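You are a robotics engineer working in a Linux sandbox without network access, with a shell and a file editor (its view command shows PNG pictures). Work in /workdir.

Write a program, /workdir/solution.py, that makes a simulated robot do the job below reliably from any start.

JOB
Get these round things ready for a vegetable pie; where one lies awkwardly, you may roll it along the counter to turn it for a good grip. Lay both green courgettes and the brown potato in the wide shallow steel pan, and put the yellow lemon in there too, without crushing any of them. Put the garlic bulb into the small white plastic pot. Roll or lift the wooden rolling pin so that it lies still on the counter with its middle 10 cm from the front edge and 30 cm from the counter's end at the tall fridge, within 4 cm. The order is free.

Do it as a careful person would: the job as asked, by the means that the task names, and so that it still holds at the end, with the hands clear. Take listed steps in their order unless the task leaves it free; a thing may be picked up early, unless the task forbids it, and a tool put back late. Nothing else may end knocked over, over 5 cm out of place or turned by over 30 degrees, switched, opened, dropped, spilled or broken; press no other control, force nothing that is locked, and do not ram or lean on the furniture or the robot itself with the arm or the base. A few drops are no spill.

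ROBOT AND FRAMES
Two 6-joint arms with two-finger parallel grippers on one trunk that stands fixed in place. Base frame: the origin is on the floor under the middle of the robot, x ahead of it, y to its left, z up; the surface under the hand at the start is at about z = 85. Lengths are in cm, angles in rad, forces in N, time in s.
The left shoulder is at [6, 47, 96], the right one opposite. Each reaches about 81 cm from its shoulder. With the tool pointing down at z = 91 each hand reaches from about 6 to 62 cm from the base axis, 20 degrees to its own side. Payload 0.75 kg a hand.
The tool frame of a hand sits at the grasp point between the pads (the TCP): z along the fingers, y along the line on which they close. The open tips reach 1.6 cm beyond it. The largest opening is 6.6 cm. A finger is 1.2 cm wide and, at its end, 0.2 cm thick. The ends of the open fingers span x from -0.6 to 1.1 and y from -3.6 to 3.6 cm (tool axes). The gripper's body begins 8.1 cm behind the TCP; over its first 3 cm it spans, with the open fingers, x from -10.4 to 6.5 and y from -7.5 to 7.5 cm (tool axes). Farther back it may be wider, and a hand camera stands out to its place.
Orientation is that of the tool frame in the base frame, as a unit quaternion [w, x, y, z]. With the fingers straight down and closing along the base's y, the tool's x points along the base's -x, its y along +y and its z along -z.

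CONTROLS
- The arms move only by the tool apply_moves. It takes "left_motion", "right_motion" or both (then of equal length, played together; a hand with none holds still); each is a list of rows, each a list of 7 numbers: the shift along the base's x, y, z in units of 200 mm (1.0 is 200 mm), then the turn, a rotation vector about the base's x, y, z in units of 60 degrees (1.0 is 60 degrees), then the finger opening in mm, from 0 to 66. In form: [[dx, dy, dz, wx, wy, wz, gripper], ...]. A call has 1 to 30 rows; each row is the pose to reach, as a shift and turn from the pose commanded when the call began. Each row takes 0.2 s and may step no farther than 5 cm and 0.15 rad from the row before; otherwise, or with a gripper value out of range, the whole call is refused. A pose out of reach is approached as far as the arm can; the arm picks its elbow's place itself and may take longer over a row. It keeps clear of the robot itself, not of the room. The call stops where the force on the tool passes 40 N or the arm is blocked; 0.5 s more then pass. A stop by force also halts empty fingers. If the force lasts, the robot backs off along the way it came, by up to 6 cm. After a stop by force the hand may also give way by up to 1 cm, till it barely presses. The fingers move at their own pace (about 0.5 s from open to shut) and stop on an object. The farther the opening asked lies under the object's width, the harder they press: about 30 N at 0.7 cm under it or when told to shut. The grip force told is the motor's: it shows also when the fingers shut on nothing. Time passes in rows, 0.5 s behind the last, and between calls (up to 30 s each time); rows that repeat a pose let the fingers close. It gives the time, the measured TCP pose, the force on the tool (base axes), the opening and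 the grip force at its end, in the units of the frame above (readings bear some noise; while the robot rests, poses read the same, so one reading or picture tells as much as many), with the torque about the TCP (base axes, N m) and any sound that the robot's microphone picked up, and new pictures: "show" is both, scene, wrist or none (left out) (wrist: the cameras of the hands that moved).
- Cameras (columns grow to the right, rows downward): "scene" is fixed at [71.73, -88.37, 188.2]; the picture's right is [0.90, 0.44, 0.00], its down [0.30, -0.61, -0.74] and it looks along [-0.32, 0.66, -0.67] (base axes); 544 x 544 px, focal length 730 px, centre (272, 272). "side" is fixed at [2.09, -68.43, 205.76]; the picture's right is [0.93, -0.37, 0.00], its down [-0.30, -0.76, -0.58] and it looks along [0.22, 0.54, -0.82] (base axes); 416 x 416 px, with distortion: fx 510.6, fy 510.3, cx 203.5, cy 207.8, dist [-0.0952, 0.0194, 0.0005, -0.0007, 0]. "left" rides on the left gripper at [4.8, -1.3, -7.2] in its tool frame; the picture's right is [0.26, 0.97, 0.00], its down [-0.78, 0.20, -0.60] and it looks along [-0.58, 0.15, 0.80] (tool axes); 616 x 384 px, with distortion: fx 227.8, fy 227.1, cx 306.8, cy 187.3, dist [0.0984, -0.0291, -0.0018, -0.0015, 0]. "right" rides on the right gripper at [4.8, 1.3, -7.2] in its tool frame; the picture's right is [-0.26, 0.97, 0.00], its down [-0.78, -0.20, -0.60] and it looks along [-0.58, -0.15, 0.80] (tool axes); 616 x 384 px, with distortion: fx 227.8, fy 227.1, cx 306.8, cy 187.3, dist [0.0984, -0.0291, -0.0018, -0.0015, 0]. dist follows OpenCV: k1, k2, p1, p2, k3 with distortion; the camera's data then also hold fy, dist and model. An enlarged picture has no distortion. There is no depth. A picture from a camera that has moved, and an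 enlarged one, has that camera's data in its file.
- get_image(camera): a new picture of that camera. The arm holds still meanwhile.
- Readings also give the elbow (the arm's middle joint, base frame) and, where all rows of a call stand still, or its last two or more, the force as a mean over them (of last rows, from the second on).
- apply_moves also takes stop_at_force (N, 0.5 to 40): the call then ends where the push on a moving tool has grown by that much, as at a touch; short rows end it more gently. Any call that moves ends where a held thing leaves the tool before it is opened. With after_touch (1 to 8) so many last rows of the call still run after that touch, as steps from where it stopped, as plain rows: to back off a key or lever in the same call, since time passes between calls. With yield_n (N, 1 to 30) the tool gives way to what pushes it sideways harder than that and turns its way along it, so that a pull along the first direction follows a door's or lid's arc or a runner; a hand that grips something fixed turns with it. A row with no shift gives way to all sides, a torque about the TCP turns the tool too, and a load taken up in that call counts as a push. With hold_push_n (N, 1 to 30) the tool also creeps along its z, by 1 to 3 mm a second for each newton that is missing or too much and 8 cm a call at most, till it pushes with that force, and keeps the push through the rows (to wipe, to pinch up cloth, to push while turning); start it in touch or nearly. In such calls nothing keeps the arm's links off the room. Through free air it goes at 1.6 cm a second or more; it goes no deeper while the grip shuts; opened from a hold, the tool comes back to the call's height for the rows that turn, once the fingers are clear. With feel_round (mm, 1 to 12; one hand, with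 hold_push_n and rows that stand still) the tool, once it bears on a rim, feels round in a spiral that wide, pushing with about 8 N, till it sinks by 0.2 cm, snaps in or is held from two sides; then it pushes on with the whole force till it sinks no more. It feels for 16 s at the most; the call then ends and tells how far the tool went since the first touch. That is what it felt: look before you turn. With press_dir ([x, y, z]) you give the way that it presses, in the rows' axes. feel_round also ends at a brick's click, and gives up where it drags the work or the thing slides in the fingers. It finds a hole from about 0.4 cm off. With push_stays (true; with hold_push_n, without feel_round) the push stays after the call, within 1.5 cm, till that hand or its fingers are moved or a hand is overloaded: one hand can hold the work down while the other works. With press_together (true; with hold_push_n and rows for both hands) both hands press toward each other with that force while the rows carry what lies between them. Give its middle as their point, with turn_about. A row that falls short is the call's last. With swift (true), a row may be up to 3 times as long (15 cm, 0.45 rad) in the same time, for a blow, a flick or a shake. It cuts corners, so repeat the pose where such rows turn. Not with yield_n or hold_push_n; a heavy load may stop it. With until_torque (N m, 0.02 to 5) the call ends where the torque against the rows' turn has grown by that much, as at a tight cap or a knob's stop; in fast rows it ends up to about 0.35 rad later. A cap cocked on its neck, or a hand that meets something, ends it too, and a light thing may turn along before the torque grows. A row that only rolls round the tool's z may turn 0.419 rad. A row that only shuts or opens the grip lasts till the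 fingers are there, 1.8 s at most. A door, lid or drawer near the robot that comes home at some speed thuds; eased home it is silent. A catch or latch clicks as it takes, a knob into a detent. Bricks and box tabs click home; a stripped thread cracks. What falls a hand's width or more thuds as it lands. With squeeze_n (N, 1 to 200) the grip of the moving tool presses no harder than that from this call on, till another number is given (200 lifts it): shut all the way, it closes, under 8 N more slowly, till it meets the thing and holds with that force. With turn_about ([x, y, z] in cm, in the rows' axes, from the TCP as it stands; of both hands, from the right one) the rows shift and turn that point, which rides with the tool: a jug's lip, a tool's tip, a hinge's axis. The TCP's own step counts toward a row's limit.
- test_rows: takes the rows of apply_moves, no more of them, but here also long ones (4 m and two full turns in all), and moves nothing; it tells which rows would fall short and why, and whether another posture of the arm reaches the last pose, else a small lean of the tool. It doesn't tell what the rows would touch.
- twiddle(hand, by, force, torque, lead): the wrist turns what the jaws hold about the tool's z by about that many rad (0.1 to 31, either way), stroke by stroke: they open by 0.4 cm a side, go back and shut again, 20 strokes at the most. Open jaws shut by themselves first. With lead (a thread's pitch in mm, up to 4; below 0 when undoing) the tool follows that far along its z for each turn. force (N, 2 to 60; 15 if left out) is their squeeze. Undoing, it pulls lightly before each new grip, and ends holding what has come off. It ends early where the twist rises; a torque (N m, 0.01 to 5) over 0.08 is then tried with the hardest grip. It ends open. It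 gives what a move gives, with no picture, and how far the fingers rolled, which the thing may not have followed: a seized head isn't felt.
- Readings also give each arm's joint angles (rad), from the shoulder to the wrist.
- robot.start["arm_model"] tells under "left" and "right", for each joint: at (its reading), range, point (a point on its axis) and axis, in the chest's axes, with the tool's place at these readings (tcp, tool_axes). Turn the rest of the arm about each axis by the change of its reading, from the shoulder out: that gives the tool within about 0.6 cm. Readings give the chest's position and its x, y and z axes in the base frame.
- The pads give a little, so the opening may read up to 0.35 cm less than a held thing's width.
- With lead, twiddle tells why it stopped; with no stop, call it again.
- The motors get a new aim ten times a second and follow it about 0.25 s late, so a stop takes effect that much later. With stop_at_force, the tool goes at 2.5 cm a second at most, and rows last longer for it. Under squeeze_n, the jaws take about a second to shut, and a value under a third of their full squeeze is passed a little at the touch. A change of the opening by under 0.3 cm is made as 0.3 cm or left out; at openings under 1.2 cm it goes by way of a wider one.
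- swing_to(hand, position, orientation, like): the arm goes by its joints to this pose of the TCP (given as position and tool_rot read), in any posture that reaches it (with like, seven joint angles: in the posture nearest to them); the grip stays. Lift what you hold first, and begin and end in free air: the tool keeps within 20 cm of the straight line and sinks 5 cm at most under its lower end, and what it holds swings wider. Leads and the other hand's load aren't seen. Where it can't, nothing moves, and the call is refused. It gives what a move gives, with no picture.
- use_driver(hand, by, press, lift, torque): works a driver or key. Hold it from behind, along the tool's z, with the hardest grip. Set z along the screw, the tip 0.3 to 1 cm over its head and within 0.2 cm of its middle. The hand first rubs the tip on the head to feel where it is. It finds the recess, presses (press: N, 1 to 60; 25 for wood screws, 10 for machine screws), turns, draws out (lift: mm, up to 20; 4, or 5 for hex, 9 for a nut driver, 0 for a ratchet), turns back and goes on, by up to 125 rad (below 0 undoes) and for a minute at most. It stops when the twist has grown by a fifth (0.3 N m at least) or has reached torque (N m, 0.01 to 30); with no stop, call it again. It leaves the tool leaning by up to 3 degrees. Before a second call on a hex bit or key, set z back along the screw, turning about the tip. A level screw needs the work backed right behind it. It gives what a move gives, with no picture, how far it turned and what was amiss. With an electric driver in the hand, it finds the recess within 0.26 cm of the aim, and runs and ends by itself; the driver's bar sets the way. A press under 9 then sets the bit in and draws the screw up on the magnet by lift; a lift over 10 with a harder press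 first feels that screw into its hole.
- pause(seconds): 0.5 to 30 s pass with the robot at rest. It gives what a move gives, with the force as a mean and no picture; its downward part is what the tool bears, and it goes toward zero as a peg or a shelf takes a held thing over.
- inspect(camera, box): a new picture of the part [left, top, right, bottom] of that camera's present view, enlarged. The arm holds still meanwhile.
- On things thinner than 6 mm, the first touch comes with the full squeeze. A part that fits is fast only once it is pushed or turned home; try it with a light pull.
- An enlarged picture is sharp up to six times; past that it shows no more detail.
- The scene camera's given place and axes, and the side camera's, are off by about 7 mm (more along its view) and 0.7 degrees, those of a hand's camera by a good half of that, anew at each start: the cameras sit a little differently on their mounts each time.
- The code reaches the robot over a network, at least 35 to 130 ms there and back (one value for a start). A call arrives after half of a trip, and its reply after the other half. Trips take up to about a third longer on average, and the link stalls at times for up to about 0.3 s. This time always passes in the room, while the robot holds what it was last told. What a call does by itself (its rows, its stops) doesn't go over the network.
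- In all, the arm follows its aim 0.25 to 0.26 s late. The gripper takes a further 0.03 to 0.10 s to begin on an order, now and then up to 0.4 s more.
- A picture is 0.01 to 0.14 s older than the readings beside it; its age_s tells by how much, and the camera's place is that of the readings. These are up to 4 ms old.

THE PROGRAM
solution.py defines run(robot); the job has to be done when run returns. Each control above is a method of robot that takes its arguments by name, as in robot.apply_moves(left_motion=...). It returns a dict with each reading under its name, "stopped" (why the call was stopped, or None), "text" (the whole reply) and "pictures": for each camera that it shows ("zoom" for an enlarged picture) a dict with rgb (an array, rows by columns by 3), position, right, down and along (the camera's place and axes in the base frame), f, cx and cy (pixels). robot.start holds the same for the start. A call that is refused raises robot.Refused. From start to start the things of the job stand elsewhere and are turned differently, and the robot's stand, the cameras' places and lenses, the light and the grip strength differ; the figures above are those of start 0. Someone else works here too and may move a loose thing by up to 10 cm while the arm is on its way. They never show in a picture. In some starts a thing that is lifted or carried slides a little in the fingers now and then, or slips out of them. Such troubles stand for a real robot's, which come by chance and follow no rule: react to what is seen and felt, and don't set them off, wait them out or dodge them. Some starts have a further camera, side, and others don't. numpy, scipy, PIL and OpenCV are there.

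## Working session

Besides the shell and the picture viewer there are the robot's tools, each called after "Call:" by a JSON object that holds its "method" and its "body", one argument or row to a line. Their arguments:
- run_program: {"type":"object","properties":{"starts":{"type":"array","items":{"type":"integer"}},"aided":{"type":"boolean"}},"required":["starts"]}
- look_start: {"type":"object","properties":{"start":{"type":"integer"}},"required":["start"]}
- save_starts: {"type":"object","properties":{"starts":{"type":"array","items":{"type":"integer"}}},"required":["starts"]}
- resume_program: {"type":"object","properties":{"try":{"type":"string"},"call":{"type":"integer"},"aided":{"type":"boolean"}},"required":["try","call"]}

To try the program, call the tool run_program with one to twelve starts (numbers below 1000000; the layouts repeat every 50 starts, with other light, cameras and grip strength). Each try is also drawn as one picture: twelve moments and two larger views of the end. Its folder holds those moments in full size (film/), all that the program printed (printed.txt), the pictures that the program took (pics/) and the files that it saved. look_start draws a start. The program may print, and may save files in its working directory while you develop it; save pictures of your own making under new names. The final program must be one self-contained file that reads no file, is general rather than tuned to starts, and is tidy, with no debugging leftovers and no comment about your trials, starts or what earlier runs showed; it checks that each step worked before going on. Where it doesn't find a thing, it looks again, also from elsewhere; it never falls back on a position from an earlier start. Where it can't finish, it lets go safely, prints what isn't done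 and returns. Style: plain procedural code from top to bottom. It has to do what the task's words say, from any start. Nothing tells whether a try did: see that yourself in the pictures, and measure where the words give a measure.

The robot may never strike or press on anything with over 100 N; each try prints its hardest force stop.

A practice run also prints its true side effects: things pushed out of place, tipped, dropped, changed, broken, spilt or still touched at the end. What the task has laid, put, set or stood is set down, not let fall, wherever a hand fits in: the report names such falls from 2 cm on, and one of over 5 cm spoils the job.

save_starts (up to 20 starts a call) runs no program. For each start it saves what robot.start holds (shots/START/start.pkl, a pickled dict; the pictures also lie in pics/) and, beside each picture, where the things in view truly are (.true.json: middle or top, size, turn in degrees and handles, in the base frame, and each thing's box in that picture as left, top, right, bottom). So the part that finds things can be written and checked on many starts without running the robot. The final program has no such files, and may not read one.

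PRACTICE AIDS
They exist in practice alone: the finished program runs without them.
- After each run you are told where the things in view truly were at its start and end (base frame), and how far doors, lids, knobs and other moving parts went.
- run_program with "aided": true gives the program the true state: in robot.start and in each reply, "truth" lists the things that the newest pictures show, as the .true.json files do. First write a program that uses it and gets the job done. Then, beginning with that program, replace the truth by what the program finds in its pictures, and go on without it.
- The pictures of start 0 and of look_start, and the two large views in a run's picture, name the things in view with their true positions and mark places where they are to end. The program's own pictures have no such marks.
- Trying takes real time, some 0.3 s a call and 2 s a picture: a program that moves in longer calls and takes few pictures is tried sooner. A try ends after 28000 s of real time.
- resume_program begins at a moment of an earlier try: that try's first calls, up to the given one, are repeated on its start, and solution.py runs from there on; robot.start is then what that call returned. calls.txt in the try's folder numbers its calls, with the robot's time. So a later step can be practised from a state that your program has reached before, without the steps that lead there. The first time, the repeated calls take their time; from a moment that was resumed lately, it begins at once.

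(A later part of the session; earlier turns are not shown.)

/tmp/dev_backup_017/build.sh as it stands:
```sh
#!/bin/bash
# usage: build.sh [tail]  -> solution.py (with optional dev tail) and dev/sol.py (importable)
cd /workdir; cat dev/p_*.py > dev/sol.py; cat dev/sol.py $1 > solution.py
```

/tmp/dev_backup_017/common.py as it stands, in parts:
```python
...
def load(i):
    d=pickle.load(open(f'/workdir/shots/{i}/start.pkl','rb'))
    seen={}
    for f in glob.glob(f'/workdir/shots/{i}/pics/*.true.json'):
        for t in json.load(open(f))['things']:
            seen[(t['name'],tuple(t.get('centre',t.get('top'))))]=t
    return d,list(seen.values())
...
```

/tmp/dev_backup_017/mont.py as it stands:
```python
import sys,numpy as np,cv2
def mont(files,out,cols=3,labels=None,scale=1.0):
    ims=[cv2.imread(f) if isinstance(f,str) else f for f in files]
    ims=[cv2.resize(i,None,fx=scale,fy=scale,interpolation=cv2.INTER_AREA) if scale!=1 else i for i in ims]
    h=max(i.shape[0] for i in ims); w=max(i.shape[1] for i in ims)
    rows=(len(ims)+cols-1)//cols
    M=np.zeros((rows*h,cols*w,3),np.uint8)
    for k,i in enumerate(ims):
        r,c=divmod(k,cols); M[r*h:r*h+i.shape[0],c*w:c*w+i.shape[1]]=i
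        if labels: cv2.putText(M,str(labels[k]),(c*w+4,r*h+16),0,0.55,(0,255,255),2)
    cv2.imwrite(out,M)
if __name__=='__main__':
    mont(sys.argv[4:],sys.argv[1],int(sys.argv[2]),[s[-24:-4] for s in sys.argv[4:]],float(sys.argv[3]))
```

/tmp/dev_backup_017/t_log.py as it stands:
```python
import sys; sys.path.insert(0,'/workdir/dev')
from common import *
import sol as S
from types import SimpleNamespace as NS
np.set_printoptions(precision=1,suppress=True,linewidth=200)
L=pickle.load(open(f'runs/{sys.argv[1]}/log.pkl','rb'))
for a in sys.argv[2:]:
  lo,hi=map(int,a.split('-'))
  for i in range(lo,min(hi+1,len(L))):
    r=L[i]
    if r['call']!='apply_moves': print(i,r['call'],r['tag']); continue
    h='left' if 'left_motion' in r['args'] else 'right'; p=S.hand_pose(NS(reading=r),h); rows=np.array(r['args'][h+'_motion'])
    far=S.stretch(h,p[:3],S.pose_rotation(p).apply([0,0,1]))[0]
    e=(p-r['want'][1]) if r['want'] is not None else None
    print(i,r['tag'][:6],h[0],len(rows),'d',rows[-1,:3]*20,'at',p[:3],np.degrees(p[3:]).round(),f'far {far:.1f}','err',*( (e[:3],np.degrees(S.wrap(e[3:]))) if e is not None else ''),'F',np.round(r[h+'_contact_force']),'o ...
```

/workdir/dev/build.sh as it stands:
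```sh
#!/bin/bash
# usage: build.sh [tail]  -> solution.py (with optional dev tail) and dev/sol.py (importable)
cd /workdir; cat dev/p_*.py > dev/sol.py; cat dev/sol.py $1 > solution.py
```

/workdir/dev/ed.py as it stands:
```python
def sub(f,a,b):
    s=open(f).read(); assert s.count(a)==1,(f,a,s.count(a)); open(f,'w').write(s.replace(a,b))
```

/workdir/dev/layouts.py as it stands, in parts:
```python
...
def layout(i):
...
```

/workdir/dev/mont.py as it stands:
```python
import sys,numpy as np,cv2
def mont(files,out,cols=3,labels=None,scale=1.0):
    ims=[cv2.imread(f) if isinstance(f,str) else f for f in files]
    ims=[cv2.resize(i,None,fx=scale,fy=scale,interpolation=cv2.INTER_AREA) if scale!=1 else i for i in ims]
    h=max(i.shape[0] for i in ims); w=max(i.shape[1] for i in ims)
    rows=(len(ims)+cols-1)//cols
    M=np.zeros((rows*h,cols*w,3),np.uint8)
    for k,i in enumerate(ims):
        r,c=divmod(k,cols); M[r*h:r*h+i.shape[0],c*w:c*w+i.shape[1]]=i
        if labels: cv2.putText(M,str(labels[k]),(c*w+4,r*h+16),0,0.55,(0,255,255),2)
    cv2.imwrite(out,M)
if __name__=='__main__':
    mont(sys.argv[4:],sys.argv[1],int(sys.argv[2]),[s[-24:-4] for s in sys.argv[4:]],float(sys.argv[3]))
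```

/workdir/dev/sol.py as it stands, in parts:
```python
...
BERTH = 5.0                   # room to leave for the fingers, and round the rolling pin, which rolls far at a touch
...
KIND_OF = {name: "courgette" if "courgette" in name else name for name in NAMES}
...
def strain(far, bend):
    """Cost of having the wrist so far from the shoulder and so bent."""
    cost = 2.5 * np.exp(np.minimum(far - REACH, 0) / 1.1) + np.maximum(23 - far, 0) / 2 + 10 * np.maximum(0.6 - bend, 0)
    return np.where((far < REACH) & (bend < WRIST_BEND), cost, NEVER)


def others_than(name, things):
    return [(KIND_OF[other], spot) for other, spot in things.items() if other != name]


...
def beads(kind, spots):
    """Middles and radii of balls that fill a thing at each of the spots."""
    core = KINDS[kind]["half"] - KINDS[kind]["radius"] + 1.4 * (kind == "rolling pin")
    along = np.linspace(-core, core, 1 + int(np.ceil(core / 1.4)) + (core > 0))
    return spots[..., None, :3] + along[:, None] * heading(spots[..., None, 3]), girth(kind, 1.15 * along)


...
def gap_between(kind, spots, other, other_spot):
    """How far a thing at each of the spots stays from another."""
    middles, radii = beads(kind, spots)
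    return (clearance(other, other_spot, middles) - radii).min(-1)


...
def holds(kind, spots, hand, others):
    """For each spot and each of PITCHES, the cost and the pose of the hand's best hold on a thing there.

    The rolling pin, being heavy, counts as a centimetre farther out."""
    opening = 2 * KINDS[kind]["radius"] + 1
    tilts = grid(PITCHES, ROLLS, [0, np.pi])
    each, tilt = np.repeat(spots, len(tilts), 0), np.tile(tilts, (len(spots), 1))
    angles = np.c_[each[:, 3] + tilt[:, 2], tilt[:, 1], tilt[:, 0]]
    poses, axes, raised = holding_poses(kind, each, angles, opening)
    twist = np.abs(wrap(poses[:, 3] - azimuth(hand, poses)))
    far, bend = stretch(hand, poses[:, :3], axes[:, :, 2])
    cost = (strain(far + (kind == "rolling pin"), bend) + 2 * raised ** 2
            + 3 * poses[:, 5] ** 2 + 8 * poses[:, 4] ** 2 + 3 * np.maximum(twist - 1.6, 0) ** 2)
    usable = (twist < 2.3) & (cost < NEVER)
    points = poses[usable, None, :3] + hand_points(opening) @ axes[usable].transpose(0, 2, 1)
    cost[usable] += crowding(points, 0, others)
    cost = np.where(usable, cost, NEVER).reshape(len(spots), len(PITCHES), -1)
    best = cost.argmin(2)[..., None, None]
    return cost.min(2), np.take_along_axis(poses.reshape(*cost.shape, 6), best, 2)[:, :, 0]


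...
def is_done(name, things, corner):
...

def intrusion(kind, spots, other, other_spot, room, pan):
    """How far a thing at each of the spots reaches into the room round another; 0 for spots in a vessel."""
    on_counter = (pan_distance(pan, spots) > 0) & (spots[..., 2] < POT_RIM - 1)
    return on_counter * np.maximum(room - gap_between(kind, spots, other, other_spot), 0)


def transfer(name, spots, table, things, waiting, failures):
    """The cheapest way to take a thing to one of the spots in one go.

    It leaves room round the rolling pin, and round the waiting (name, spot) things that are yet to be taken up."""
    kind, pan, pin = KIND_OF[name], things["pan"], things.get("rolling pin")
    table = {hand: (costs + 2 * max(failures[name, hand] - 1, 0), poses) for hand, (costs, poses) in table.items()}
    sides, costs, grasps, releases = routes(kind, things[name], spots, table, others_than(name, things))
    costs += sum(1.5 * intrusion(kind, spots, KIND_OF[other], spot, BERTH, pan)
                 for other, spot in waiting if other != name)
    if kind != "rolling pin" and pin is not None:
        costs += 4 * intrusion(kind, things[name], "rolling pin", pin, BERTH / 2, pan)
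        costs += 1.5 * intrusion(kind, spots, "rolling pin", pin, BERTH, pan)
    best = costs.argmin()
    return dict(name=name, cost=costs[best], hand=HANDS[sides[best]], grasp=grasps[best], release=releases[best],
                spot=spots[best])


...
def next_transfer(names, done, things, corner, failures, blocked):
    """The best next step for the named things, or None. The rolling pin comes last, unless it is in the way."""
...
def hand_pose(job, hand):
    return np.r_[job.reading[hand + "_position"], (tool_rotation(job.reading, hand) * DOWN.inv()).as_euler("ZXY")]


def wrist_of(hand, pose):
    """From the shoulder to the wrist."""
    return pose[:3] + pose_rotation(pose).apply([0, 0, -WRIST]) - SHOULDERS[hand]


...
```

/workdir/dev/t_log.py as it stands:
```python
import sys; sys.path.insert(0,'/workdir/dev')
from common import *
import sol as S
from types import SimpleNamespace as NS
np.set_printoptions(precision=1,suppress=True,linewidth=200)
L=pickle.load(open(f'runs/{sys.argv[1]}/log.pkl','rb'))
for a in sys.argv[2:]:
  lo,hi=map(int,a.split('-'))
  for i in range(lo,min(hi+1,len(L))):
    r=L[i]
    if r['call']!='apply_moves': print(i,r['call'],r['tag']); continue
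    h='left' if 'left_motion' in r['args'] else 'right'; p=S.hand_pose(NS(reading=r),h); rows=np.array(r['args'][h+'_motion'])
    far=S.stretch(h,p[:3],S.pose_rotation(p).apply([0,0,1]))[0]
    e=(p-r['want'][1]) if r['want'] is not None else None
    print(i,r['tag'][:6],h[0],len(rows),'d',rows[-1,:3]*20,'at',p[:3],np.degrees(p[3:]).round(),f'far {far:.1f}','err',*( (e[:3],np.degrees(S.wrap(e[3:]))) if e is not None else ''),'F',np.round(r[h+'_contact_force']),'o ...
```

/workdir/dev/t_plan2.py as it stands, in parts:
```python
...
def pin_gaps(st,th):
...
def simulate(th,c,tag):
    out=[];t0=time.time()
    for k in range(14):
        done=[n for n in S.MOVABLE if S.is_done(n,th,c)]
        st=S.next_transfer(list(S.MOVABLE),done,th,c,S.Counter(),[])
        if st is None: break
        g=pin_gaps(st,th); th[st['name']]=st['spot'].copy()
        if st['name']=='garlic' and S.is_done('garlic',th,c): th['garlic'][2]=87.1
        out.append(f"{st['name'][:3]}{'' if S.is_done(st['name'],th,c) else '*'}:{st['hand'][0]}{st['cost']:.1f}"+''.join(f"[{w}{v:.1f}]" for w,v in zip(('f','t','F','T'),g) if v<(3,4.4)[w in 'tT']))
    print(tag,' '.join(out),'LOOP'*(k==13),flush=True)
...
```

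View /workdir/dev/a.jpg

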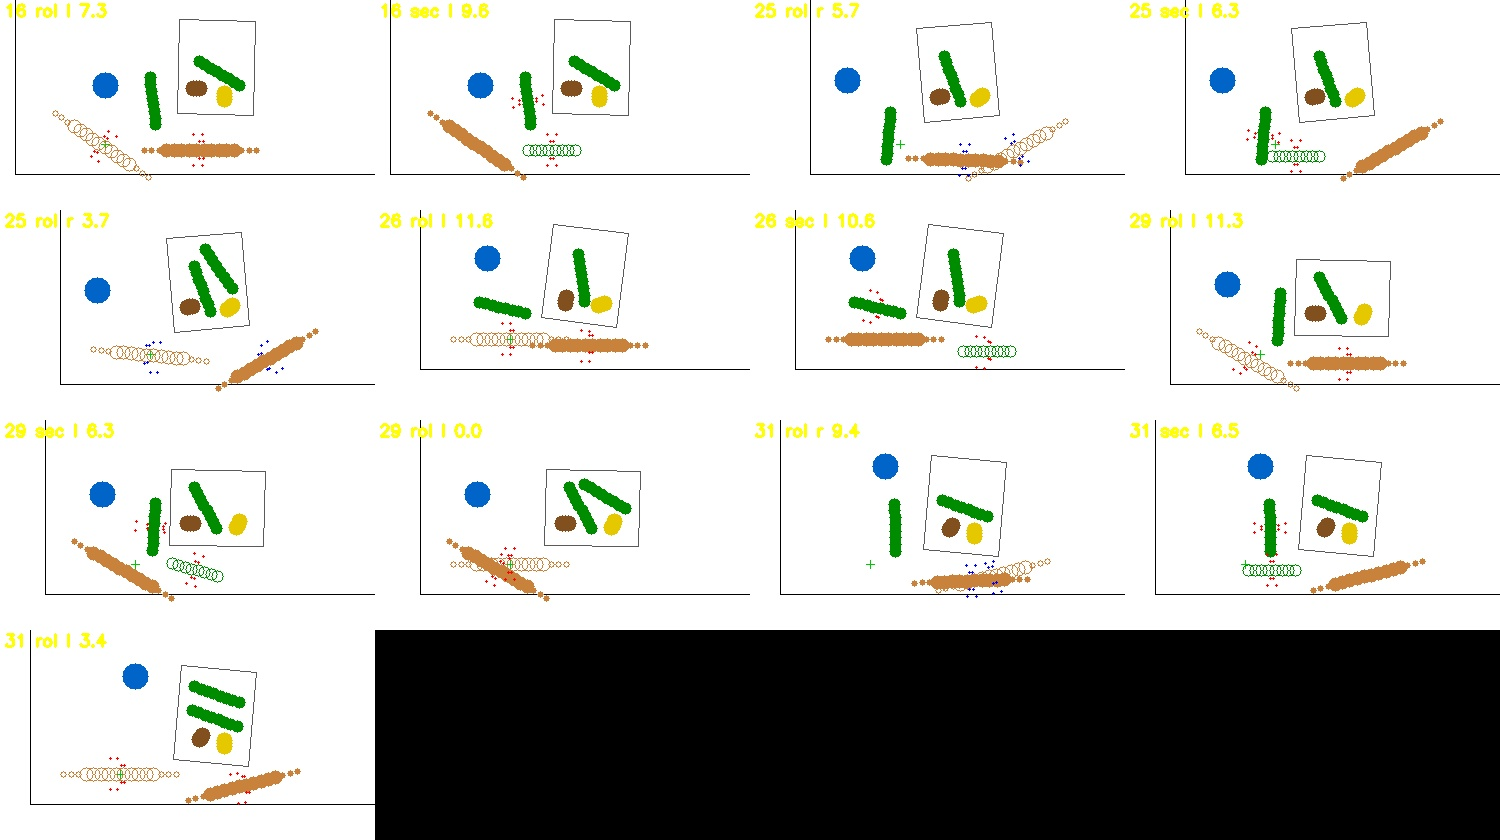

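```bash
cd /workdir/dev; python3 - <<'E'
from ed import sub
sub('p_3_plan.py','''def intrusion(kind, spots, other, other_spot, room, pan):
    """How far a thing at each of the spots reaches into the room round another; 0 for spots in a vessel."""''','''def intrusion(kind, spots, other, other_spot, pan, room=BERTH):
    """How far a thing at each of the spots reaches into the room round another; 0 for spots in a vessel."""''')
sub('p_3_plan.py','''    costs += sum(1.5 * intrusion(kind, spots, KIND_OF[other], spot, BERTH, pan)
                 for other, spot in waiting if other != name)
''','''    costs += sum(1.5 * intrusion(kind, spots, KIND_OF[other], spot, pan) for other, spot in waiting if other != name)
''')
sub('p_3_plan.py','''        costs += 4 * intrusion(kind, things[name], "rolling pin", pin, BERTH / 2, pan)
        costs += 1.5 * intrusion(kind, spots, "rolling pin", pin, BERTH, pan)
''','''        costs += 4 * intrusion(kind, things[name], "rolling pin", pin, pan, BERTH / 2)
        costs += 1.5 * intrusion(kind, spots, "rolling pin", pin, pan)
''')
E
cat p_*.py > sol.py
cat > t_noisy.py <<'E'
"noisy offline plans on shuffled layouts"
from layouts import *
from t_plan2 import pin_gaps
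def shuffled(i,rng):
    th,c=layout(i)
    for n in ('first courgette','second courgette','potato','garlic','lemon','rolling pin'):
        k=S.KIND_OF[n]
        for _ in range(30):
            s=th[n]+[rng.normal()*2,rng.normal()*2,0,rng.normal()*(0.05 if n=='rolling pin' else 0.25)]
            if S.beads(k,s)[0][:,0].min()>c[0]+3.5 and all(S.gap_between(k,s,o,p)>1.5 for o,p in S.others_than(n,th)): th[n]=s; break
    return th,c
for seed in range(int(sys.argv[1]),int(sys.argv[2])):
    rng=np.random.default_rng(seed); th,c=shuffled(seed%32,rng); out=[]; pins=0; tight=99; worst=0
    for k in range(20):
        done=[n for n in S.MOVABLE if S.is_done(n,th,c)]
        st=S.next_transfer(list(S.MOVABLE),done,th,c,S.Counter(),[])
        if st is None: break
        g=pin_gaps(st,th); n=st['name']; tight=min(tight,g[0]+0.7,g[1],g[2]+0.7,g[3]); pins+=n=='rolling pin'; worst=max(worst,st['cost'])
        th[n]=st['spot']+[rng.normal()*.7,rng.normal()*.7,0,rng.normal()*.06]
        if n=='garlic' and S.is_done(n,th,c): th[n][2]=87.1
        out.append(f"{n[:3]}{'' if S.is_done(n,th,c) else '*'}:{st['hand'][0]}{st['cost']:.0f}"+''.join(f"[{w}{v:.1f}]" for w,v in zip('ftFT',g) if v<(1.5,2.2)[w in 'tT']))
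    print(seed,seed%32,'!'*(pins>2 or tight<2 or k>10 or worst>25),' '.join(out),flush=True)
E
cd /workdir; export OMP_NUM_THREADS=1; (timeout 560 python3 dev/t_noisy.py 0 64 > /tmp/a.txt &  timeout 560 python3 dev/t_noisy.py 64 128 > /tmp/b.txt; wait); cat /tmp/a.txt /tmp/b.txt | wc -l;  cat /tmp/a.txt /tmp/b.txt | grep '!' | cut -c1-220 | head -40
```

```text
0Traceback (most recent call last):
  File "/workdir/dev/t_noisy.py", line 22, in <module>
    print(seed,seed%32,'!'*(pins>2 or tight<2 or k>10 or worst>25),' '.join(out),flush=True)
                       ~~~^^~~~~~~~~~~~~~~~~~~~~~~~~~~~~~~~~~~~~~~
TypeError: can't multiply sequence by non-int of type 'numpy.bool'
Traceback (most recent call last):
  File "/workdir/dev/t_noisy.py", line 22, in <module>
    print(seed,seed%32,'!'*(pins>2 or tight<2 or k>10 or worst>25),' '.join(out),flush=True)
                       ~~~^^~~~~~~~~~~~~~~~~~~~~~~~~~~~~~~~~~~~~~~
TypeError: can't multiply sequence by non-int of type 'numpy.bool'
```

```bash
cd /workdir; sed -i "s/'!'\*(pins/'!'*bool(pins/" dev/t_noisy.py; export OMP_NUM_THREADS=1; (timeout 560 python3 dev/t_noisy.py 0 64 > /tmp/a.txt &  timeout 560 python3 dev/t_noisy.py 64 128 > /tmp/b.txt; wait); cat /tmp/a.txt /tmp/b.txt | wc -l;  cat /tmp/a.txt /tmp/b.txt | grep '!' | cut -c1-220 | head -40
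```

```text
53
10 10 ! gar:l0 pot:l2 sec:l11[f0.6] lem:r12 rol:l1 fir*:r11 fir:l9
72 8 ! gar:l0 pot:l1 lem:r3 fir:r4 sec:l8[t1.6] rol:l0
```

```bash
cd /workdir; dev/build.sh dev/tail_log.py; awk 'length>120' dev/sol.py | head; python3 -m py_compile solution.py && echo ok; df -h /workdir | tail -1
```

```text
ok
/dev/vda        252G  5.5G   76G   7% /
```

Call:
{"method": "run_program", "body": {
  "starts": [22,525,526,529,531,516,508,504]
}}

```text
start 22: the program ran to its end; ended at 388 s after 220 calls; force stops 0; side effects: none; picture: runs/029_start22/film.png
truly, at the start (base frame, cm): courgette middle [52.6, -12.0, 87.1], turned 2.0 degrees; wide steel pan middle [53.0, 15.5, 88.2], turned -14.0 degrees; courgette middle [45.6, 41.8, 87.1], turned -178.0 degrees; unpeeled potato middle [28.2, 47.8, 87.4], turned 71.0 degrees; garlic middle [41.6, 48.6, 87.1], turned -16.0 degrees; deli pot middle [52.5, 50.3, 88.1], turned 88.0 degrees; lemon middle [34.5, -22.6, 87.6], turned -25.0 degrees; rolling pin middle [28.0, 16.6, 87.6], turned -90.0 degrees; cooled counter top top [61.0, -40.0, 85.0], turned -90.0 degrees; mince portion middle [56.0, -48.0, 88.9], turned -174.0 degrees; mince portion middle [56.0, -58.0, 88.9], turned 67.0 degrees; mince portion middle [56.0, -68.0, 88.9], turned 56.0 degrees; prep board middle [61.0, -58.0, 85.9], turned -88.0 degrees; mince portion middle [66.0, -48.0, 88.9], turned 175.0 degrees
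truly, at the end (base frame, cm): courgette middle [46.1, 16.7, 87.1], turned 71.0 degrees; wide steel pan middle [53.0, 15.5, 88.2], turned -14.0 degrees; courgette middle [51.6, 15.8, 87.5], turned 71.0 degrees; unpeeled potato middle [56.5, 8.9, 87.8], turned -38.0 degrees; garlic middle [52.5, 50.2, 87.4], turned -77.0 degrees; deli pot middle [52.3, 50.2, 88.1], turned 88.0 degrees; lemon middle [59.8, 17.5, 88.0], turned 157.0 degrees; rolling pin middle [29.3, 25.4, 87.6], turned -95.0 degrees; cooled counter top top [61.0, -40.0, 85.0], turned -90.0 degrees
truly, parts that move: top cold drawer slides from 0 (shut) to 460 (open) mm: 0 at the start, 0 to 0 on the way, 0 at the end
PAN@30 gar:l fir:l pot:l lem:r lem:l sec:r sec:l rol:l All is in place.

start 525: the program ran to its end; ended at 409 s after 220 calls; force stops 0; side effects: none; picture: runs/029_start525/film.png
truly, at the start (base frame, cm): courgette middle [50.6, -36.7, 87.1], turned 60.0 degrees; wide steel pan middle [58.9, -4.3, 88.2], turned -175.0 degrees; courgette middle [37.6, 18.8, 87.1], turned -5.0 degrees; unpeeled potato middle [29.2, 36.6, 87.4], turned -78.0 degrees; garlic middle [37.9, 26.3, 87.1], turned -33.0 degrees; deli pot middle [56.1, 32.5, 88.1], turned 109.0 degrees; lemon middle [39.1, -29.6, 87.6], turned -101.0 degrees; rolling pin middle [29.6, -6.5, 87.6], turned 88.0 degrees; cooled counter top top [66.0, -50.0, 85.0], turned -90.0 degrees
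truly, at the end (base frame, cm): courgette middle [56.9, -4.5, 87.1], turned 18.0 degrees; wide steel pan middle [58.9, -4.4, 88.2], turned -175.0 degrees; courgette middle [55.3, 1.0, 87.5], turned 10.0 degrees; unpeeled potato middle [59.6, -10.6, 87.8], turned 168.0 degrees; garlic middle [56.0, 32.5, 87.5], turned 38.0 degrees; deli pot middle [55.9, 32.4, 88.1], turned 110.0 degrees; lemon middle [50.4, -11.8, 87.9], turned -173.0 degrees; rolling pin middle [35.2, 14.5, 87.5], turned 95.0 degrees; cooled counter top top [66.0, -50.0, 85.0], turned -90.0 degrees
truly, parts that move: top cold drawer slides from 0 (shut) to 460 (open) mm: 0 at the start, 0 to 0 on the way, 0 at the end
PAN@30 gar:l lem:r fir:r sec:l rol:l pot:l pot:r rol:l All is in place.

start 526: the program ran to its end; ended at 374 s after 202 calls; force stops 0; side effects: none; picture: runs/029_start526/film.png
truly, at the start (base frame, cm): courgette middle [60.8, -31.9, 87.1], turned 40.0 degrees; wide steel pan middle [61.1, -5.0, 88.2], turned 173.0 degrees; courgette middle [50.4, 22.6, 87.1], turned 77.0 degrees; unpeeled potato middle [33.5, 31.7, 87.4], turned 60.0 degrees; garlic middle [46.3, 37.7, 87.1], turned 11.0 degrees; deli pot middle [66.7, 27.5, 88.1], turned -60.0 degrees; lemon middle [32.4, -43.4, 87.6], turned -93.0 degrees; rolling pin middle [38.0, -6.3, 87.6], turned -90.0 degrees; cooled counter top top [71.0, -45.0, 85.0], turned -90.0 degrees; wiping cloth middle [45.2, -85.1, 85.0], its own corners [[31.3, -74.4, 85.1], [34.2, -98.2, 85.1], [58.2, -95.5, 85.1], [55.4, -71.8, 85.1]], 100% lying open; mince portion middle [66.0, -73.0, 88.9], turned 56.0 degrees; mince portion middle [66.0, -63.0, 88.9], turned 67.0 degrees; mince portion middle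 [66.0, -53.0, 88.9], turned -174.0 degrees; prep board middle [71.0, -63.0, 85.9], turned -88.0 degrees
truly, at the end (base frame, cm): courgette middle [61.9, -12.1, 87.5], turned 22.0 degrees; wide steel pan middle [61.1, -6.3, 88.2], turned 174.0 degrees; courgette middle [59.7, -4.8, 87.5], turned 10.0 degrees; unpeeled potato middle [55.0, 0.8, 87.8], turned -76.0 degrees; garlic middle [67.7, 27.6, 87.7], turned 47.0 degrees; deli pot middle [66.9, 28.5, 88.1], turned -47.0 degrees; lemon middle [49.2, -12.1, 87.9], turned 115.0 degrees; rolling pin middle [40.5, 18.7, 87.6], turned -78.0 degrees; cooled counter top top [71.0, -45.0, 85.0], turned -90.0 degrees
truly, parts that move: top cold drawer slides from 0 (shut) to 460 (open) mm: 0 at the start, 0 to 0 on the way, 0 at the end; middle counter door turns from 0 (shut) to 105 (open) degrees: 0 at the start, 0 to 0 on the way, 0 at the end
PAN@30 gar:l lem:r fir:r pot:l rol:l sec:l sec:r All is in place.

start 529: the program ran to its end; ended at 400 s after 226 calls; force stops 3, the hardest at 40 N; side effects: none; picture: runs/029_start529/film.png
truly, at the start (base frame, cm): courgette middle [41.2, -36.4, 87.1], turned 164.0 degrees; wide steel pan middle [53.6, -7.5, 88.2], turned 89.0 degrees; courgette middle [47.3, 13.6, 87.1], turned 176.0 degrees; unpeeled potato middle [35.0, 31.0, 87.4], turned 93.0 degrees; garlic middle [42.6, 41.3, 87.1], turned 152.0 degrees; deli pot middle [58.2, 30.8, 88.1], turned 38.0 degrees; lemon middle [39.5, -50.1, 87.6], turned -145.0 degrees; rolling pin middle [31.8, -9.0, 87.6], turned -90.0 degrees; cooled counter top top [66.0, -45.0, 85.0], turned -90.0 degrees
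truly, at the end (base frame, cm): courgette middle [53.2, -16.7, 87.5], turned 164.0 degrees; wide steel pan middle [53.6, -7.5, 88.2], turned 89.0 degrees; courgette middle [59.4, -4.2, 87.1], turned 74.0 degrees; unpeeled potato middle [50.5, -0.1, 87.8], turned 126.0 degrees; garlic middle [57.8, 31.2, 87.4], turned 66.0 degrees; deli pot middle [57.9, 31.3, 88.1], turned 36.0 degrees; lemon middle [47.1, -6.7, 88.0], turned 178.0 degrees; rolling pin middle [36.1, 18.7, 87.6], turned -88.0 degrees; cooled counter top top [66.0, -45.0, 85.0], turned -90.0 degrees
truly, parts that move: top cold drawer slides from 0 (shut) to 460 (open) mm: 0 at the start, 0 to 0 on the way, 0 at the end
PAN@30 gar:l lem:r fir:r pot:l rol:r sec:l sec:r STOP 204 stopped in row 9 (left hand): ; STOP 205 stopped in row 9 (left hand): ; STOP 207 stopped in row 2 (left hand): ; rol:l All is in place.

start 531: the program ran to its end; ended at 404 s after 222 calls; force stops 0; side effects: none; picture: runs/029_start531/film.png
truly, at the start (base frame, cm): courgette middle [41.5, -39.9, 87.1], turned 104.0 degrees; wide steel pan middle [54.4, -6.7, 88.2], turned 175.0 degrees; courgette middle [47.1, 16.6, 87.1], turned 1.0 degrees; unpeeled potato middle [29.2, 19.7, 87.4], turned 143.0 degrees; garlic middle [38.1, 29.7, 87.1], turned 27.0 degrees; deli pot middle [67.5, 19.7, 88.1], turned 91.0 degrees; lemon middle [30.9, -55.4, 87.6], turned -135.0 degrees; rolling pin middle [29.3, -8.7, 87.6], turned 92.0 degrees; cooled counter top top [66.0, -40.0, 85.0], turned -90.0 degrees
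truly, at the end (base frame, cm): courgette middle [60.0, -8.0, 87.1], turned 74.0 degrees; wide steel pan middle [54.4, -6.8, 88.2], turned 175.0 degrees; courgette middle [53.8, -7.0, 87.4], turned -93.0 degrees; unpeeled potato middle [48.8, -2.6, 87.8], turned 129.0 degrees; garlic middle [68.1, 19.4, 87.4], turned 73.0 degrees; deli pot middle [67.3, 20.0, 88.1], turned 91.0 degrees; lemon middle [45.5, -10.9, 87.9], turned 175.0 degrees; rolling pin middle [35.3, 26.3, 87.5], turned 57.0 degrees; cooled counter top top [66.0, -40.0, 85.0], turned -90.0 degrees
truly, parts that move: top cold drawer slides from 0 (shut) to 460 (open) mm: 0 at the start, 0 to 0 on the way, 0 at the end
PAN@30 lem:r pot:l gar:l fir:r rol:l sec:l fir:r sec:r All is in place.

start 516: the program ran to its end; ended at 467 s after 249 calls; force stops 0; side effects: none; picture: runs/029_start516/film.png
truly, at the start (base frame, cm): courgette middle [51.8, -28.3, 87.1], turned 12.0 degrees; wide steel pan middle [60.5, -7.2, 88.2], turned -1.0 degrees; courgette middle [49.2, 14.0, 87.1], turned -173.0 degrees; unpeeled potato middle [30.9, 34.6, 87.4], turned -147.0 degrees; garlic middle [42.5, 36.5, 87.1], turned 128.0 degrees; deli pot middle [54.4, 29.8, 88.1], turned 169.0 degrees; lemon middle [42.6, -39.2, 87.6], turned -169.0 degrees; rolling pin middle [33.0, -1.8, 87.6], turned -90.0 degrees; cooled counter top top [66.0, -35.0, 85.0], turned -90.0 degrees; wiping cloth middle [40.2, -75.1, 85.0], its own corners [[26.3, -64.4, 85.1], [29.2, -88.2, 85.1], [53.2, -85.5, 85.1], [50.3, -61.8, 85.1]], 100% lying open; mince portion middle [61.0, -63.0, 88.9], turned 56.0 degrees; mince portion middle [61.0, -53.0, 88.9], turned 67.0 degrees; prep board middle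 [66.0, -53.0, 85.9], turned -88.0 degrees; mince portion middle [61.0, -43.0, 88.9], turned -174.0 degrees; burger press ram middle [74.0, -89.0, 105.8], slid to -0.0 (shut 0.0, open 9.7); mince portion middle [71.0, -53.0, 88.9], turned -101.0 degrees
truly, at the end (base frame, cm): courgette middle [59.1, -13.6, 87.5], turned 13.0 degrees; wide steel pan middle [60.5, -7.2, 88.2], turned -1.0 degrees; courgette middle [57.6, -2.3, 87.1], turned 14.0 degrees; unpeeled potato middle [63.0, -5.3, 87.8], turned 59.0 degrees; garlic middle [54.5, 28.5, 87.5], turned 107.0 degrees; deli pot middle [53.9, 28.6, 88.1], turned 168.0 degrees; lemon middle [51.2, -10.2, 87.9], turned 172.0 degrees; rolling pin middle [35.5, 29.8, 87.6], turned -94.0 degrees; cooled counter top top [66.0, -35.0, 85.0], turned -90.0 degrees
truly, parts that move: burger press ram slides from 0 (shut) to 97 (open) mm: -0 at the start, -0 to -0 on the way, -0 at the end; top cold drawer slides from 0 (shut) to 460 (open) mm: 0 at the start, 0 to 0 on the way, 0 at the end
PAN@30 SEARCH garlic@32 gar:l lem:r fir:r rol:l pot:l pot:r sec:l sec:r rol:l All is in place.

start 508: the program ran to its end; ended at 330 s after 177 calls; force stops 0; side effects: none; picture: runs/029_start508/film.png
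truly, at the start (base frame, cm): courgette middle [55.5, -27.3, 87.1], turned -12.0 degrees; wide steel pan middle [56.2, 4.3, 88.2], turned -88.0 degrees; courgette middle [37.5, 25.4, 87.1], turned -178.0 degrees; unpeeled potato middle [34.6, 35.7, 87.4], turned 138.0 degrees; garlic middle [42.3, 39.0, 87.1], turned -162.0 degrees; deli pot middle [59.5, 34.8, 88.1], turned -164.0 degrees; lemon middle [34.8, -27.0, 87.6], turned -14.0 degrees; rolling pin middle [33.0, 1.7, 87.6], turned -90.0 degrees; cooled counter top top [66.0, -45.0, 85.0], turned -90.0 degrees
truly, at the end (base frame, cm): courgette middle [57.8, -1.0, 87.5], turned 49.0 degrees; wide steel pan middle [56.2, 4.3, 88.2], turned -88.0 degrees; courgette middle [56.0, 12.5, 87.5], turned -177.0 degrees; unpeeled potato middle [52.3, 4.6, 87.8], turned 130.0 degrees; garlic middle [59.1, 34.3, 87.4], turned 165.0 degrees; deli pot middle [59.0, 34.6, 88.1], turned -155.0 degrees; lemon middle [49.8, -2.5, 88.0], turned 2.0 degrees; rolling pin middle [35.7, 20.6, 87.5], turned -92.0 degrees; cooled counter top top [66.0, -45.0, 85.0], turned -90.0 degrees
truly, parts that move: top cold drawer slides from 0 (shut) to 460 (open) mm: 0 at the start, 0 to 0 on the way, 0 at the end
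PAN@30 SEARCH garlic@32 gar:l pot:l lem:r sec:l fir:r rol:l All is in place.

start 504: the program ran to its end; ended at 373 s after 205 calls; force stops 0; side effects: none; picture: runs/029_start504/film.png
truly, at the start (base frame, cm): courgette middle [57.6, -10.7, 87.1], turned 171.0 degrees; wide steel pan middle [61.4, 10.5, 88.2], turned 3.0 degrees; courgette middle [63.4, 32.4, 87.1], turned 162.0 degrees; unpeeled potato middle [39.7, 49.5, 87.4], turned 83.0 degrees; garlic middle [47.8, 43.4, 87.1], turned -115.0 degrees; deli pot middle [67.8, 48.0, 88.1], turned -81.0 degrees; lemon middle [41.1, -14.5, 87.6], turned 101.0 degrees; rolling pin middle [38.0, 14.6, 87.6], turned -90.0 degrees; cooled counter top top [71.0, -40.0, 85.0], turned -90.0 degrees; mince portion middle [66.0, -48.0, 88.9], turned -174.0 degrees
truly, at the end (base frame, cm): courgette middle [64.0, 7.5, 87.5], turned -26.0 degrees; wide steel pan middle [61.4, 10.5, 88.2], turned 3.0 degrees; courgette middle [65.3, 15.2, 87.5], turned 152.0 degrees; unpeeled potato middle [51.3, 15.8, 87.8], turned 12.0 degrees; garlic middle [68.4, 48.6, 87.4], turned -80.0 degrees; deli pot middle [67.4, 48.5, 88.1], turned -82.0 degrees; lemon middle [55.5, 5.3, 88.0], turned 118.0 degrees; rolling pin middle [39.2, 24.5, 87.5], turned -86.0 degrees; cooled counter top top [71.0, -40.0, 85.0], turned -90.0 degrees
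truly, parts that move: top cold drawer slides from 0 (shut) to 460 (open) mm: 0 at the start, 0 to 0 on the way, 0 at the end
PAN@30 gar:l pot:l sec:l lem:l rol:l fir:r fir:l All is in place.
```

```bash
cd /workdir; export OMP_NUM_THREADS=1; python3 dev/t_log.py 029_start529 196-220 2>&1 | cut -c1-230 | head -40
```

```text
196 get_image 
197  l 14 d [ 25.3 -32.  -12. ] at [31.9 -5.3 99.5] [-106.   19.  -36.] far 49.8 err [-0.4  0.7 -0.5] [-0.6 -0.6  0.6] F [-8. 12. -1.] op 6.6 0.2  
198  l 8 d [ 1. -7. -7.] at [ 33.2 -12.2  92.3] [-108.   20.  -37.] far 54.1 err [ 0.3  0.1 -0.2] [ 0.1 -0.4  0.1] F [-9. 18.  0.] op 6.19 0.1  
199 get_image 
200  l 4 d [-0.4 -1.5 -1.5] at [ 32.8 -13.7  90.8] [-109.   20.  -37.] far 54.8 err [0. 0. 0.] [ 0.   0.3 -0.2] F [-8. 14.  2.] op 6.19 0.0  
201  l 2 d [ 0.1 -1.3 -1.4] at [ 32.9 -14.9  89.4] [-109.   21.  -37.] far 55.7 err [ 0. -0. -0.] [-0.   0.6 -0.1] F [-11.  23.  -0.] op 6.19 0.1  
202  l 2 d [ 0.1 -1.  -1.1] at [ 32.9 -16.   88.3] [-109.   20.  -37.] far 56.6 err [-0.1 -0.   0. ] [-0.  -0.3  0.1] F [-12.  23.  -0.] op 6.19 0.1  
203  l 3 d [0. 0. 0.] at [ 32.9 -16.   88.2] [-109.   20.  -37.] far 56.7 err F [-8. 16.  2.] op 5.13 32.9  
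204  l 9 d [-0.7  1.3 10. ] at [ 32.1 -14.6  89. ] [-111.   14.  -32.] far 57.4 err F [ 4. -5.  1.] op 5.07 30.5 STOP 
205  l 9 d [-0.8  1.6 10. ] at [ 31.5 -13.1  90.5] [-112.   10.  -27.] far 58.2 err F [ 4. -8.  0.] op 5.07 30.6 STOP 
206  l 8 d [-0.8  1.6  8.5] at [ 30.7 -11.8  93.2] [-113.    6.  -24.] far 59.1 err F [ 14. -29. -17.] op 5.07 30.7  
207  l 4 d [-0.5  0.9  3.3] at [ 30.8 -11.6  93.2] [-113.    6.  -23.] far 59.0 err F [ 4. -8.  2.] op 5.07 30.5 STOP 
208  l 9 d [-1.1  2.2  9.1] at [29.8 -9.8 99.1] [-113.    3.  -21.] far 60.0 err F [  3.  -4. -12.] op 5.07 30.7  
209  l 22 d [ 2.8  8.8 -0.5] at [ 32.5  -1.  100. ] [-107.    3.  -25.] far 53.4 err [ -2.6 -19.8   2. ] [-17.4   2.6  11.8] F [ 16. -21.  -1.] op 5.07 30.5  
210  l 10 d [ 2.7 19.4 -3.9] at [35.  18.6 97.7] [-90.  -1. -36.] far 38.1 err [-0.1 -0.2 -0.3] [-0.3 -1.   0.8] F [16. -8. -5.] op 5.07 30.7  
211 get_image 
212  l 4 d [ 0.1  0.2 -2.6] at [34.9 18.8 96.2] [-89.   1. -38.] far 36.3 err [-0.1  0.   1.1] [ 0.1  1.1 -1.1] F [ 4. -3.  0.] op 5.07 30.7  
213  l 2 d [ 0.1 -0.  -1.1] at [35.  18.9 95.5] [-89.   1. -37.] far 36.2 err [-0.   0.1  0.4] [ 0.3  0.7 -0.5] F [-1.  3.  1.] op 5.07 30.6  
214  l 4 d [ 0.  -0.1 -2.9] at [35.1 18.8 92.7] [-90.   0. -37.] far 35.4 err [ 0.1 -0.   0.1] [-0.1  0.4 -0.3] F [ 1. -0.  3.] op 5.07 31.3  
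215  l 2 d [-0.1  0.  -1.9] at [35.  18.9 90.9] [-89.  -0. -37.] far 35.0 err [-0.   0.1  0.1] [ 0.1 -0.4  0.2] F [2. 0. 3.] op 5.07 30.5  
216  l 2 d [ 0.  -0.1 -1.6] at [34.9 18.8 89.3] [-90.  -0. -37.] far 34.4 err [-0.1 -0.  -0.1] [-0.1 -0.2 -0. ] F [2. 0. 3.] op 5.07 30.9  
217  l 2 d [ 0.1  0.  -1.1] at [35.1 18.7 88.2] [-89.   0. -37.] far 34.2 err [ 0.1 -0.1  0.1] [ 0.2  0.3 -0.1] F [2. 1. 3.] op 5.07 30.6  
218  l 3 d [0. 0. 0.] at [35.1 18.7 88.3] [-89.   0. -37.] far 34.2 err F [-4.  3.  2.] op 6.56 0.6  
219  l 2 d [0.  0.  1.2] at [34.8 18.9 88.2] [-89.  -1. -36.] far 34.3 err [-0.3  0.2 -1.3] [-0.  -1.4  0.8] F [-2. -0. -9.] op 6.56 0.2  
220  l 4 d [ 0.3 -0.2  2.9] at [35.2 18.7 91. ] [-89.   0. -37.] far 35.0 err [ 0.1  0.  -0.1] [ 0.3 -0.2  0.1] F [ 2. -2. -8.] op 6.56 0.0  
```

View /workdir/runs/029_start529/film.png

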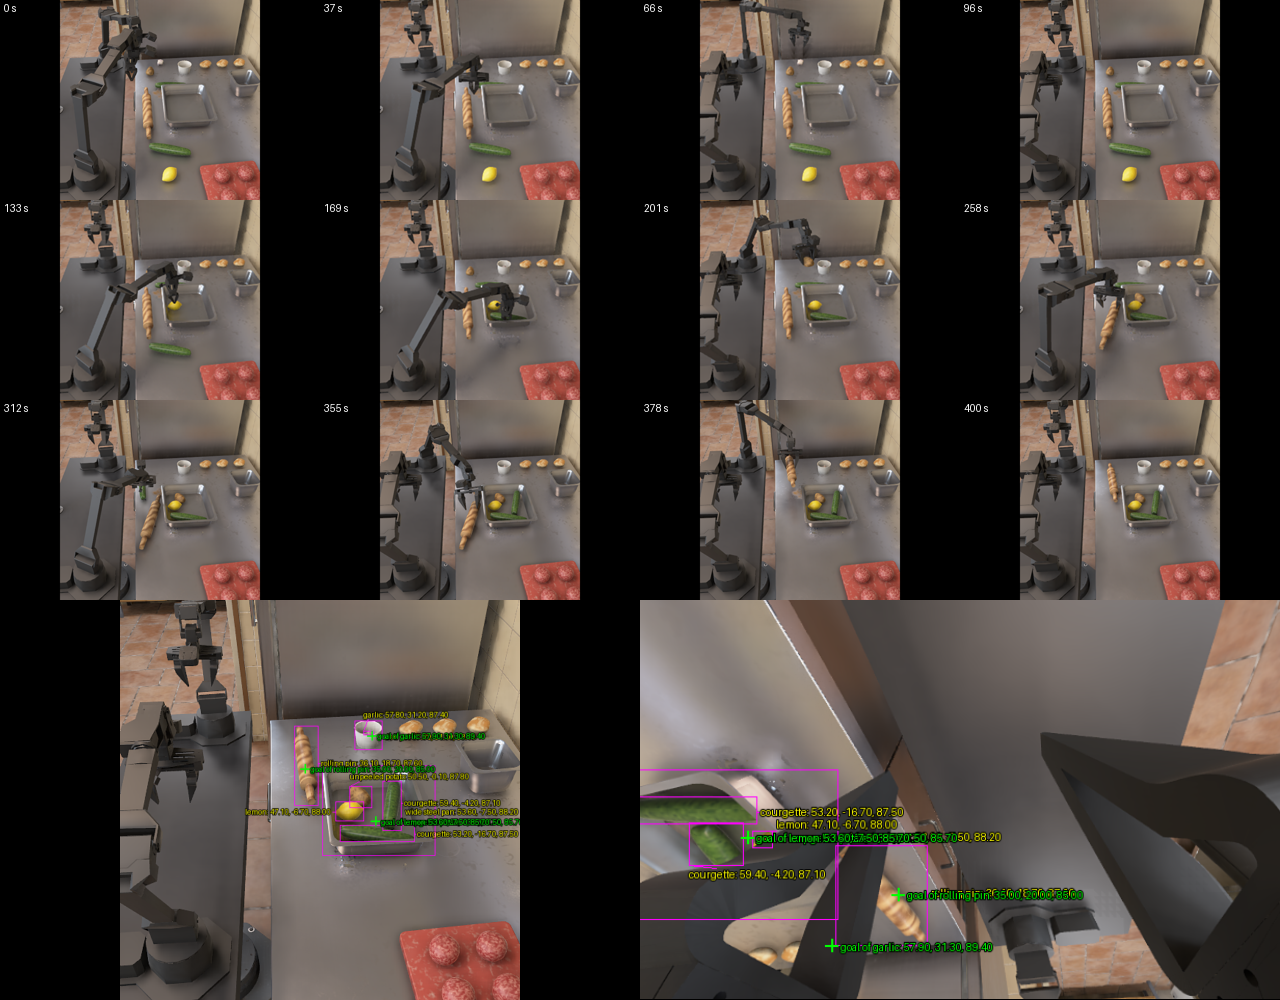

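```bash
cd /workdir; cat > dev/t_pinlift.py <<'E'
import sys; sys.path.insert(0,'/workdir/dev')
from common import *
import sol as S
from types import SimpleNamespace as NS
rows=[]
for f in sorted(glob.glob('/workdir/runs/0[12]*/log.pkl')):
    try: L=pickle.load(open(f,'rb'))
    except Exception: continue
    for i,r in enumerate(L):
        sq=r.get('args',{}).get('squeeze_n')
        if r.get('call')=='apply_moves' and sq:
            h='left' if 'left_motion' in r['args'] else 'right'
            if r[h+'_opening']<2.5: continue
            p=S.hand_pose(NS(reading=r),h); far=np.linalg.norm(S.wrist_of(h,p)); stops=0; j=i+1; rel=None
            while j<len(L):
                q=L[j]
                if q['call']=='apply_moves':
                    m=q['args'].get(h+'_motion')
                    if m is None or m[-1][-1]>1: break
                    stops+=bool(q.get('stopped')); rel=S.hand_pose(NS(reading=q),h)
                j+=1
            if rel is not None: rows.append((sq,far,np.linalg.norm(S.wrist_of(h,rel)),stops,np.degrees(p[5]),f[14:-8],i))
R=np.array([r[:5] for r in rows])
for sq,name in ((30,'pin'),(18,'courgette'),(15,'round')):
    A=R[R[:,0]==sq]; m=np.maximum(A[:,1],A[:,2])
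    print(name,[(f'{lo}-{hi}',int(((m>=lo)&(m<hi)).sum()),int((A[(m>=lo)&(m<hi),3]>0).sum())) for lo,hi in ((0,52),(52,54),(54,55),(55,56),(56,57),(57,58),(58,62))])
for r in rows:
    if r[0]==30 and r[3]: print([round(x,1) if not isinstance(x,str) else x for x in map(lambda v: v if isinstance(v,str) else float(v),r)])
E
export OMP_NUM_THREADS=1; timeout 550 python3 dev/t_pinlift.py 2>&1 | cut -c1-250 | head -30
```

```text
pin [('0-52', 41, 0), ('52-54', 14, 0), ('54-55', 14, 0), ('55-56', 16, 3), ('56-57', 13, 8), ('57-58', 4, 2), ('58-62', 0, 0)]
courgette [('0-52', 24, 1), ('52-54', 14, 0), ('54-55', 16, 0), ('55-56', 27, 0), ('56-57', 44, 0), ('57-58', 82, 0), ('58-62', 55, 1)]
round [('0-52', 33, 2), ('52-54', 5, 0), ('54-55', 17, 0), ('55-56', 33, 0), ('56-57', 52, 0), ('57-58', 34, 0), ('58-62', 40, 2)]
[30.0, 56.8, 56.8, 3.0, -22.2, '010_start61', 230.0]
[30.0, 56.9, 56.8, 3.0, -22.3, '010_start61', 254.0]
[30.0, 57.9, 29.8, 2.0, -22.4, '012_start52', 155.0]
[30.0, 55.7, 38.1, 1.0, -22.0, '013_start111', 174.0]
[30.0, 56.7, 38.6, 2.0, -22.5, '019_start311', 175.0]
[30.0, 56.9, 32.4, 2.0, -30.4, '019_start314', 156.0]
[30.0, 57.0, 28.5, 1.0, -30.2, '020_start319', 197.0]
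[30.0, 55.6, 28.6, 1.0, -30.1, '022_start352', 159.0]
[30.0, 56.5, 37.7, 2.0, -22.6, '022_start361', 176.0]
[30.0, 56.3, 32.7, 1.0, -30.2, '022_start364', 161.0]
[30.0, 56.9, 28.4, 1.0, -29.6, '025_start369', 182.0]
[30.0, 56.0, 28.3, 1.0, -30.0, '025_start402', 188.0]
[30.0, 56.7, 34.2, 3.0, -36.9, '029_start529', 203.0]
```

```bash
cd /workdir/dev; python3 - <<'E'
from ed import sub
sub('p_3_plan.py','''    The rolling pin, being heavy, counts as a centimetre farther out."""''','''    The rolling pin, being heavy, counts as some centimetres farther out."""''')
sub('p_3_plan.py','''strain(far + (kind == "rolling pin"), bend)''','''strain(far + 3.8 * (kind == "rolling pin"), bend)''')
E
python3 - <<'E'
s=open('/workdir/dev/t_plan2.py').read()
s=s.replace("""        out.append(f"{st['name'][:3]}""","""        if st['name']=='rolling pin': out.append('('+' '.join(f"{np.linalg.norm(S.wrist_of(st['hand'],p)):.0f}/{np.degrees(p[4]):.0f}/{np.degrees(p[5]):.0f}" for p in (st['grasp'],st['release']))+f" @{st['spot'][0]-c[0]:.0f},{st['spot'][1]:.0f},{np.degrees(st['spot'][3]):.0f})")
        out.append(f"{st['name'][:3]}""")
open('/workdir/dev/t_plan2.py','w').write(s)
E
cat p_*.py > sol.py; cd /workdir; export OMP_NUM_THREADS=1; (python3 dev/t_plan2.py $(seq 0 15) > /tmp/a.txt &  python3 dev/t_plan2.py $(seq 16 31) > /tmp/b.txt; wait); cat /tmp/a.txt /tmp/b.txt | cut -c1-240 > /tmp/plan_v5.txt; sed -E 's/ (gar|pot|lem|fir|sec):[lr][0-9.]+/./g' /tmp/plan_v5.txt
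```

```text
0.... fir*:r5.8. (47/0/0 35/0/0 @10,25,90) rol:l0.0 
1.[t3.0].. sec*:l6.6[t3.4]. pot*:l7.3. (53/10/-22 37/0/-22 @10,20,90) rol:l1.6 
2.[t3.7]....[f1.9] (54/0/-37 27/0/-37 @10,25,90) rol:l3.1 
3.... fir*:r4.0. (30/0/-12 26/10/-12 @8,30,90) rol:l3.8 
4... lem*:r5.4. (44/0/-12 39/0/-12 @10,25,96) rol:l1.2 fir*:r9.0. 
5...[t4.0].. (53/0/-12 39/0/-12 @10,20,84) rol:l0.5 
6..... (54/0/-22 32/0/-22 @10,30,90) rol:l1.4 
7.... fir*:r8.3.[f2.4] (42/0/0 38/0/0 @10,25,90) rol:l0.0 
8.... (51/0/-12 52/0/-12 @6,-2,105) rol*:l3.0. (52/0/-12 39/0/-12 @10,20,90) rol:l0.5 
9.... sec*:l8.3.[f2.2] (54/0/-22 37/0/-22 @10,20,90) rol:l1.5 
10...[f2.2][t4.1]. fir*:r16.4[F2.4].[f2.2] (51/0/0 45/0/0 @10,20,90) rol:l0.1 
11.... sec*:l6.2. (54/10/-30 37/0/-30 @10,20,79) rol:l4.3 
12..... (45/0/-12 36/0/-12 @10,25,90) rol:l0.5 
13.... sec*:l6.9. (30/0/-12 51/0/-12 @6,0,90) rol*:r2.6 (51/0/-12 39/0/-12 @10,20,90) rol:l0.3 
14..... (55/10/-37 32/0/-37 @10,25,90) rol:l4.3 
15.... (52/0/-12 34/0/-12 @10,30,90) rol:l0.3 fir*:r7.0. 
16.... (54/0/-12 34/0/-12 @10,31,56) rol:l7.8 sec*:l9.6. 
17.... (44/0/-12 38/0/-12 @10,21,101) rol:l1.8 fir*:r6.2. 
18.... fir*:r8.2.[f2.9] (39/0/0 38/0/0 @10,25,90) rol:l0.0 
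19.... pot*:l4.1. (55/10/-37 27/0/-37 @10,25,90) rol:l4.3 
20..... (49/10/0 32/0/0 @10,30,84) rol:l0.5 
21..[t3.1].. (52/0/-12 36/0/-12 @10,25,96) rol:l0.4 fir*:r9.5. 
22... lem*:r3.5. fir*:r4.9.[f2.3] (39/0/0 35/0/0 @10,25,90) rol:l0.1 
23..... (51/0/-12 30/0/-12 @10,30,90) rol:l0.7 
24..... (54/10/-12 37/0/-12 @10,25,79) rol:l2.0 
25.... (48/0/0 37/0/0 @8,-24,120) rol*:r9.1 sec*:l6.3. (37/0/-12 51/0/-12 @6,0,90) rol*:r2.6 (51/0/-12 42/0/-12 @10,15,90) rol:l0.3 
26.... (53/10/-30 39/0/-30 @10,20,90) rol:l12.4 sec*:l10.6[t3.9]. 
27.... (54/0/-30 35/0/-30 @10,30,56) rol:l3.7 sec*:l6.4. 
28..... (51/0/0 32/0/0 @10,30,90) rol:l0.4 
29...[t3.4]. (52/10/-30 36/0/-30 @8,24,60) rol*:l12.2 sec*:l6.3. (37/0/0 41/0/0 @10,20,90) rol:l0.0 
30..[t4.3].. (52/10/-12 38/0/-12 @10,26,124) rol:l3.9 sec*:l18.2. 
31.... (46/0/0 42/-10/0 @6,-12,105) rol*:r11.2 sec*:l6.8.[f2.9] (53/0/-37 32/0/-37 @10,25,90) rol:l3.2 
```

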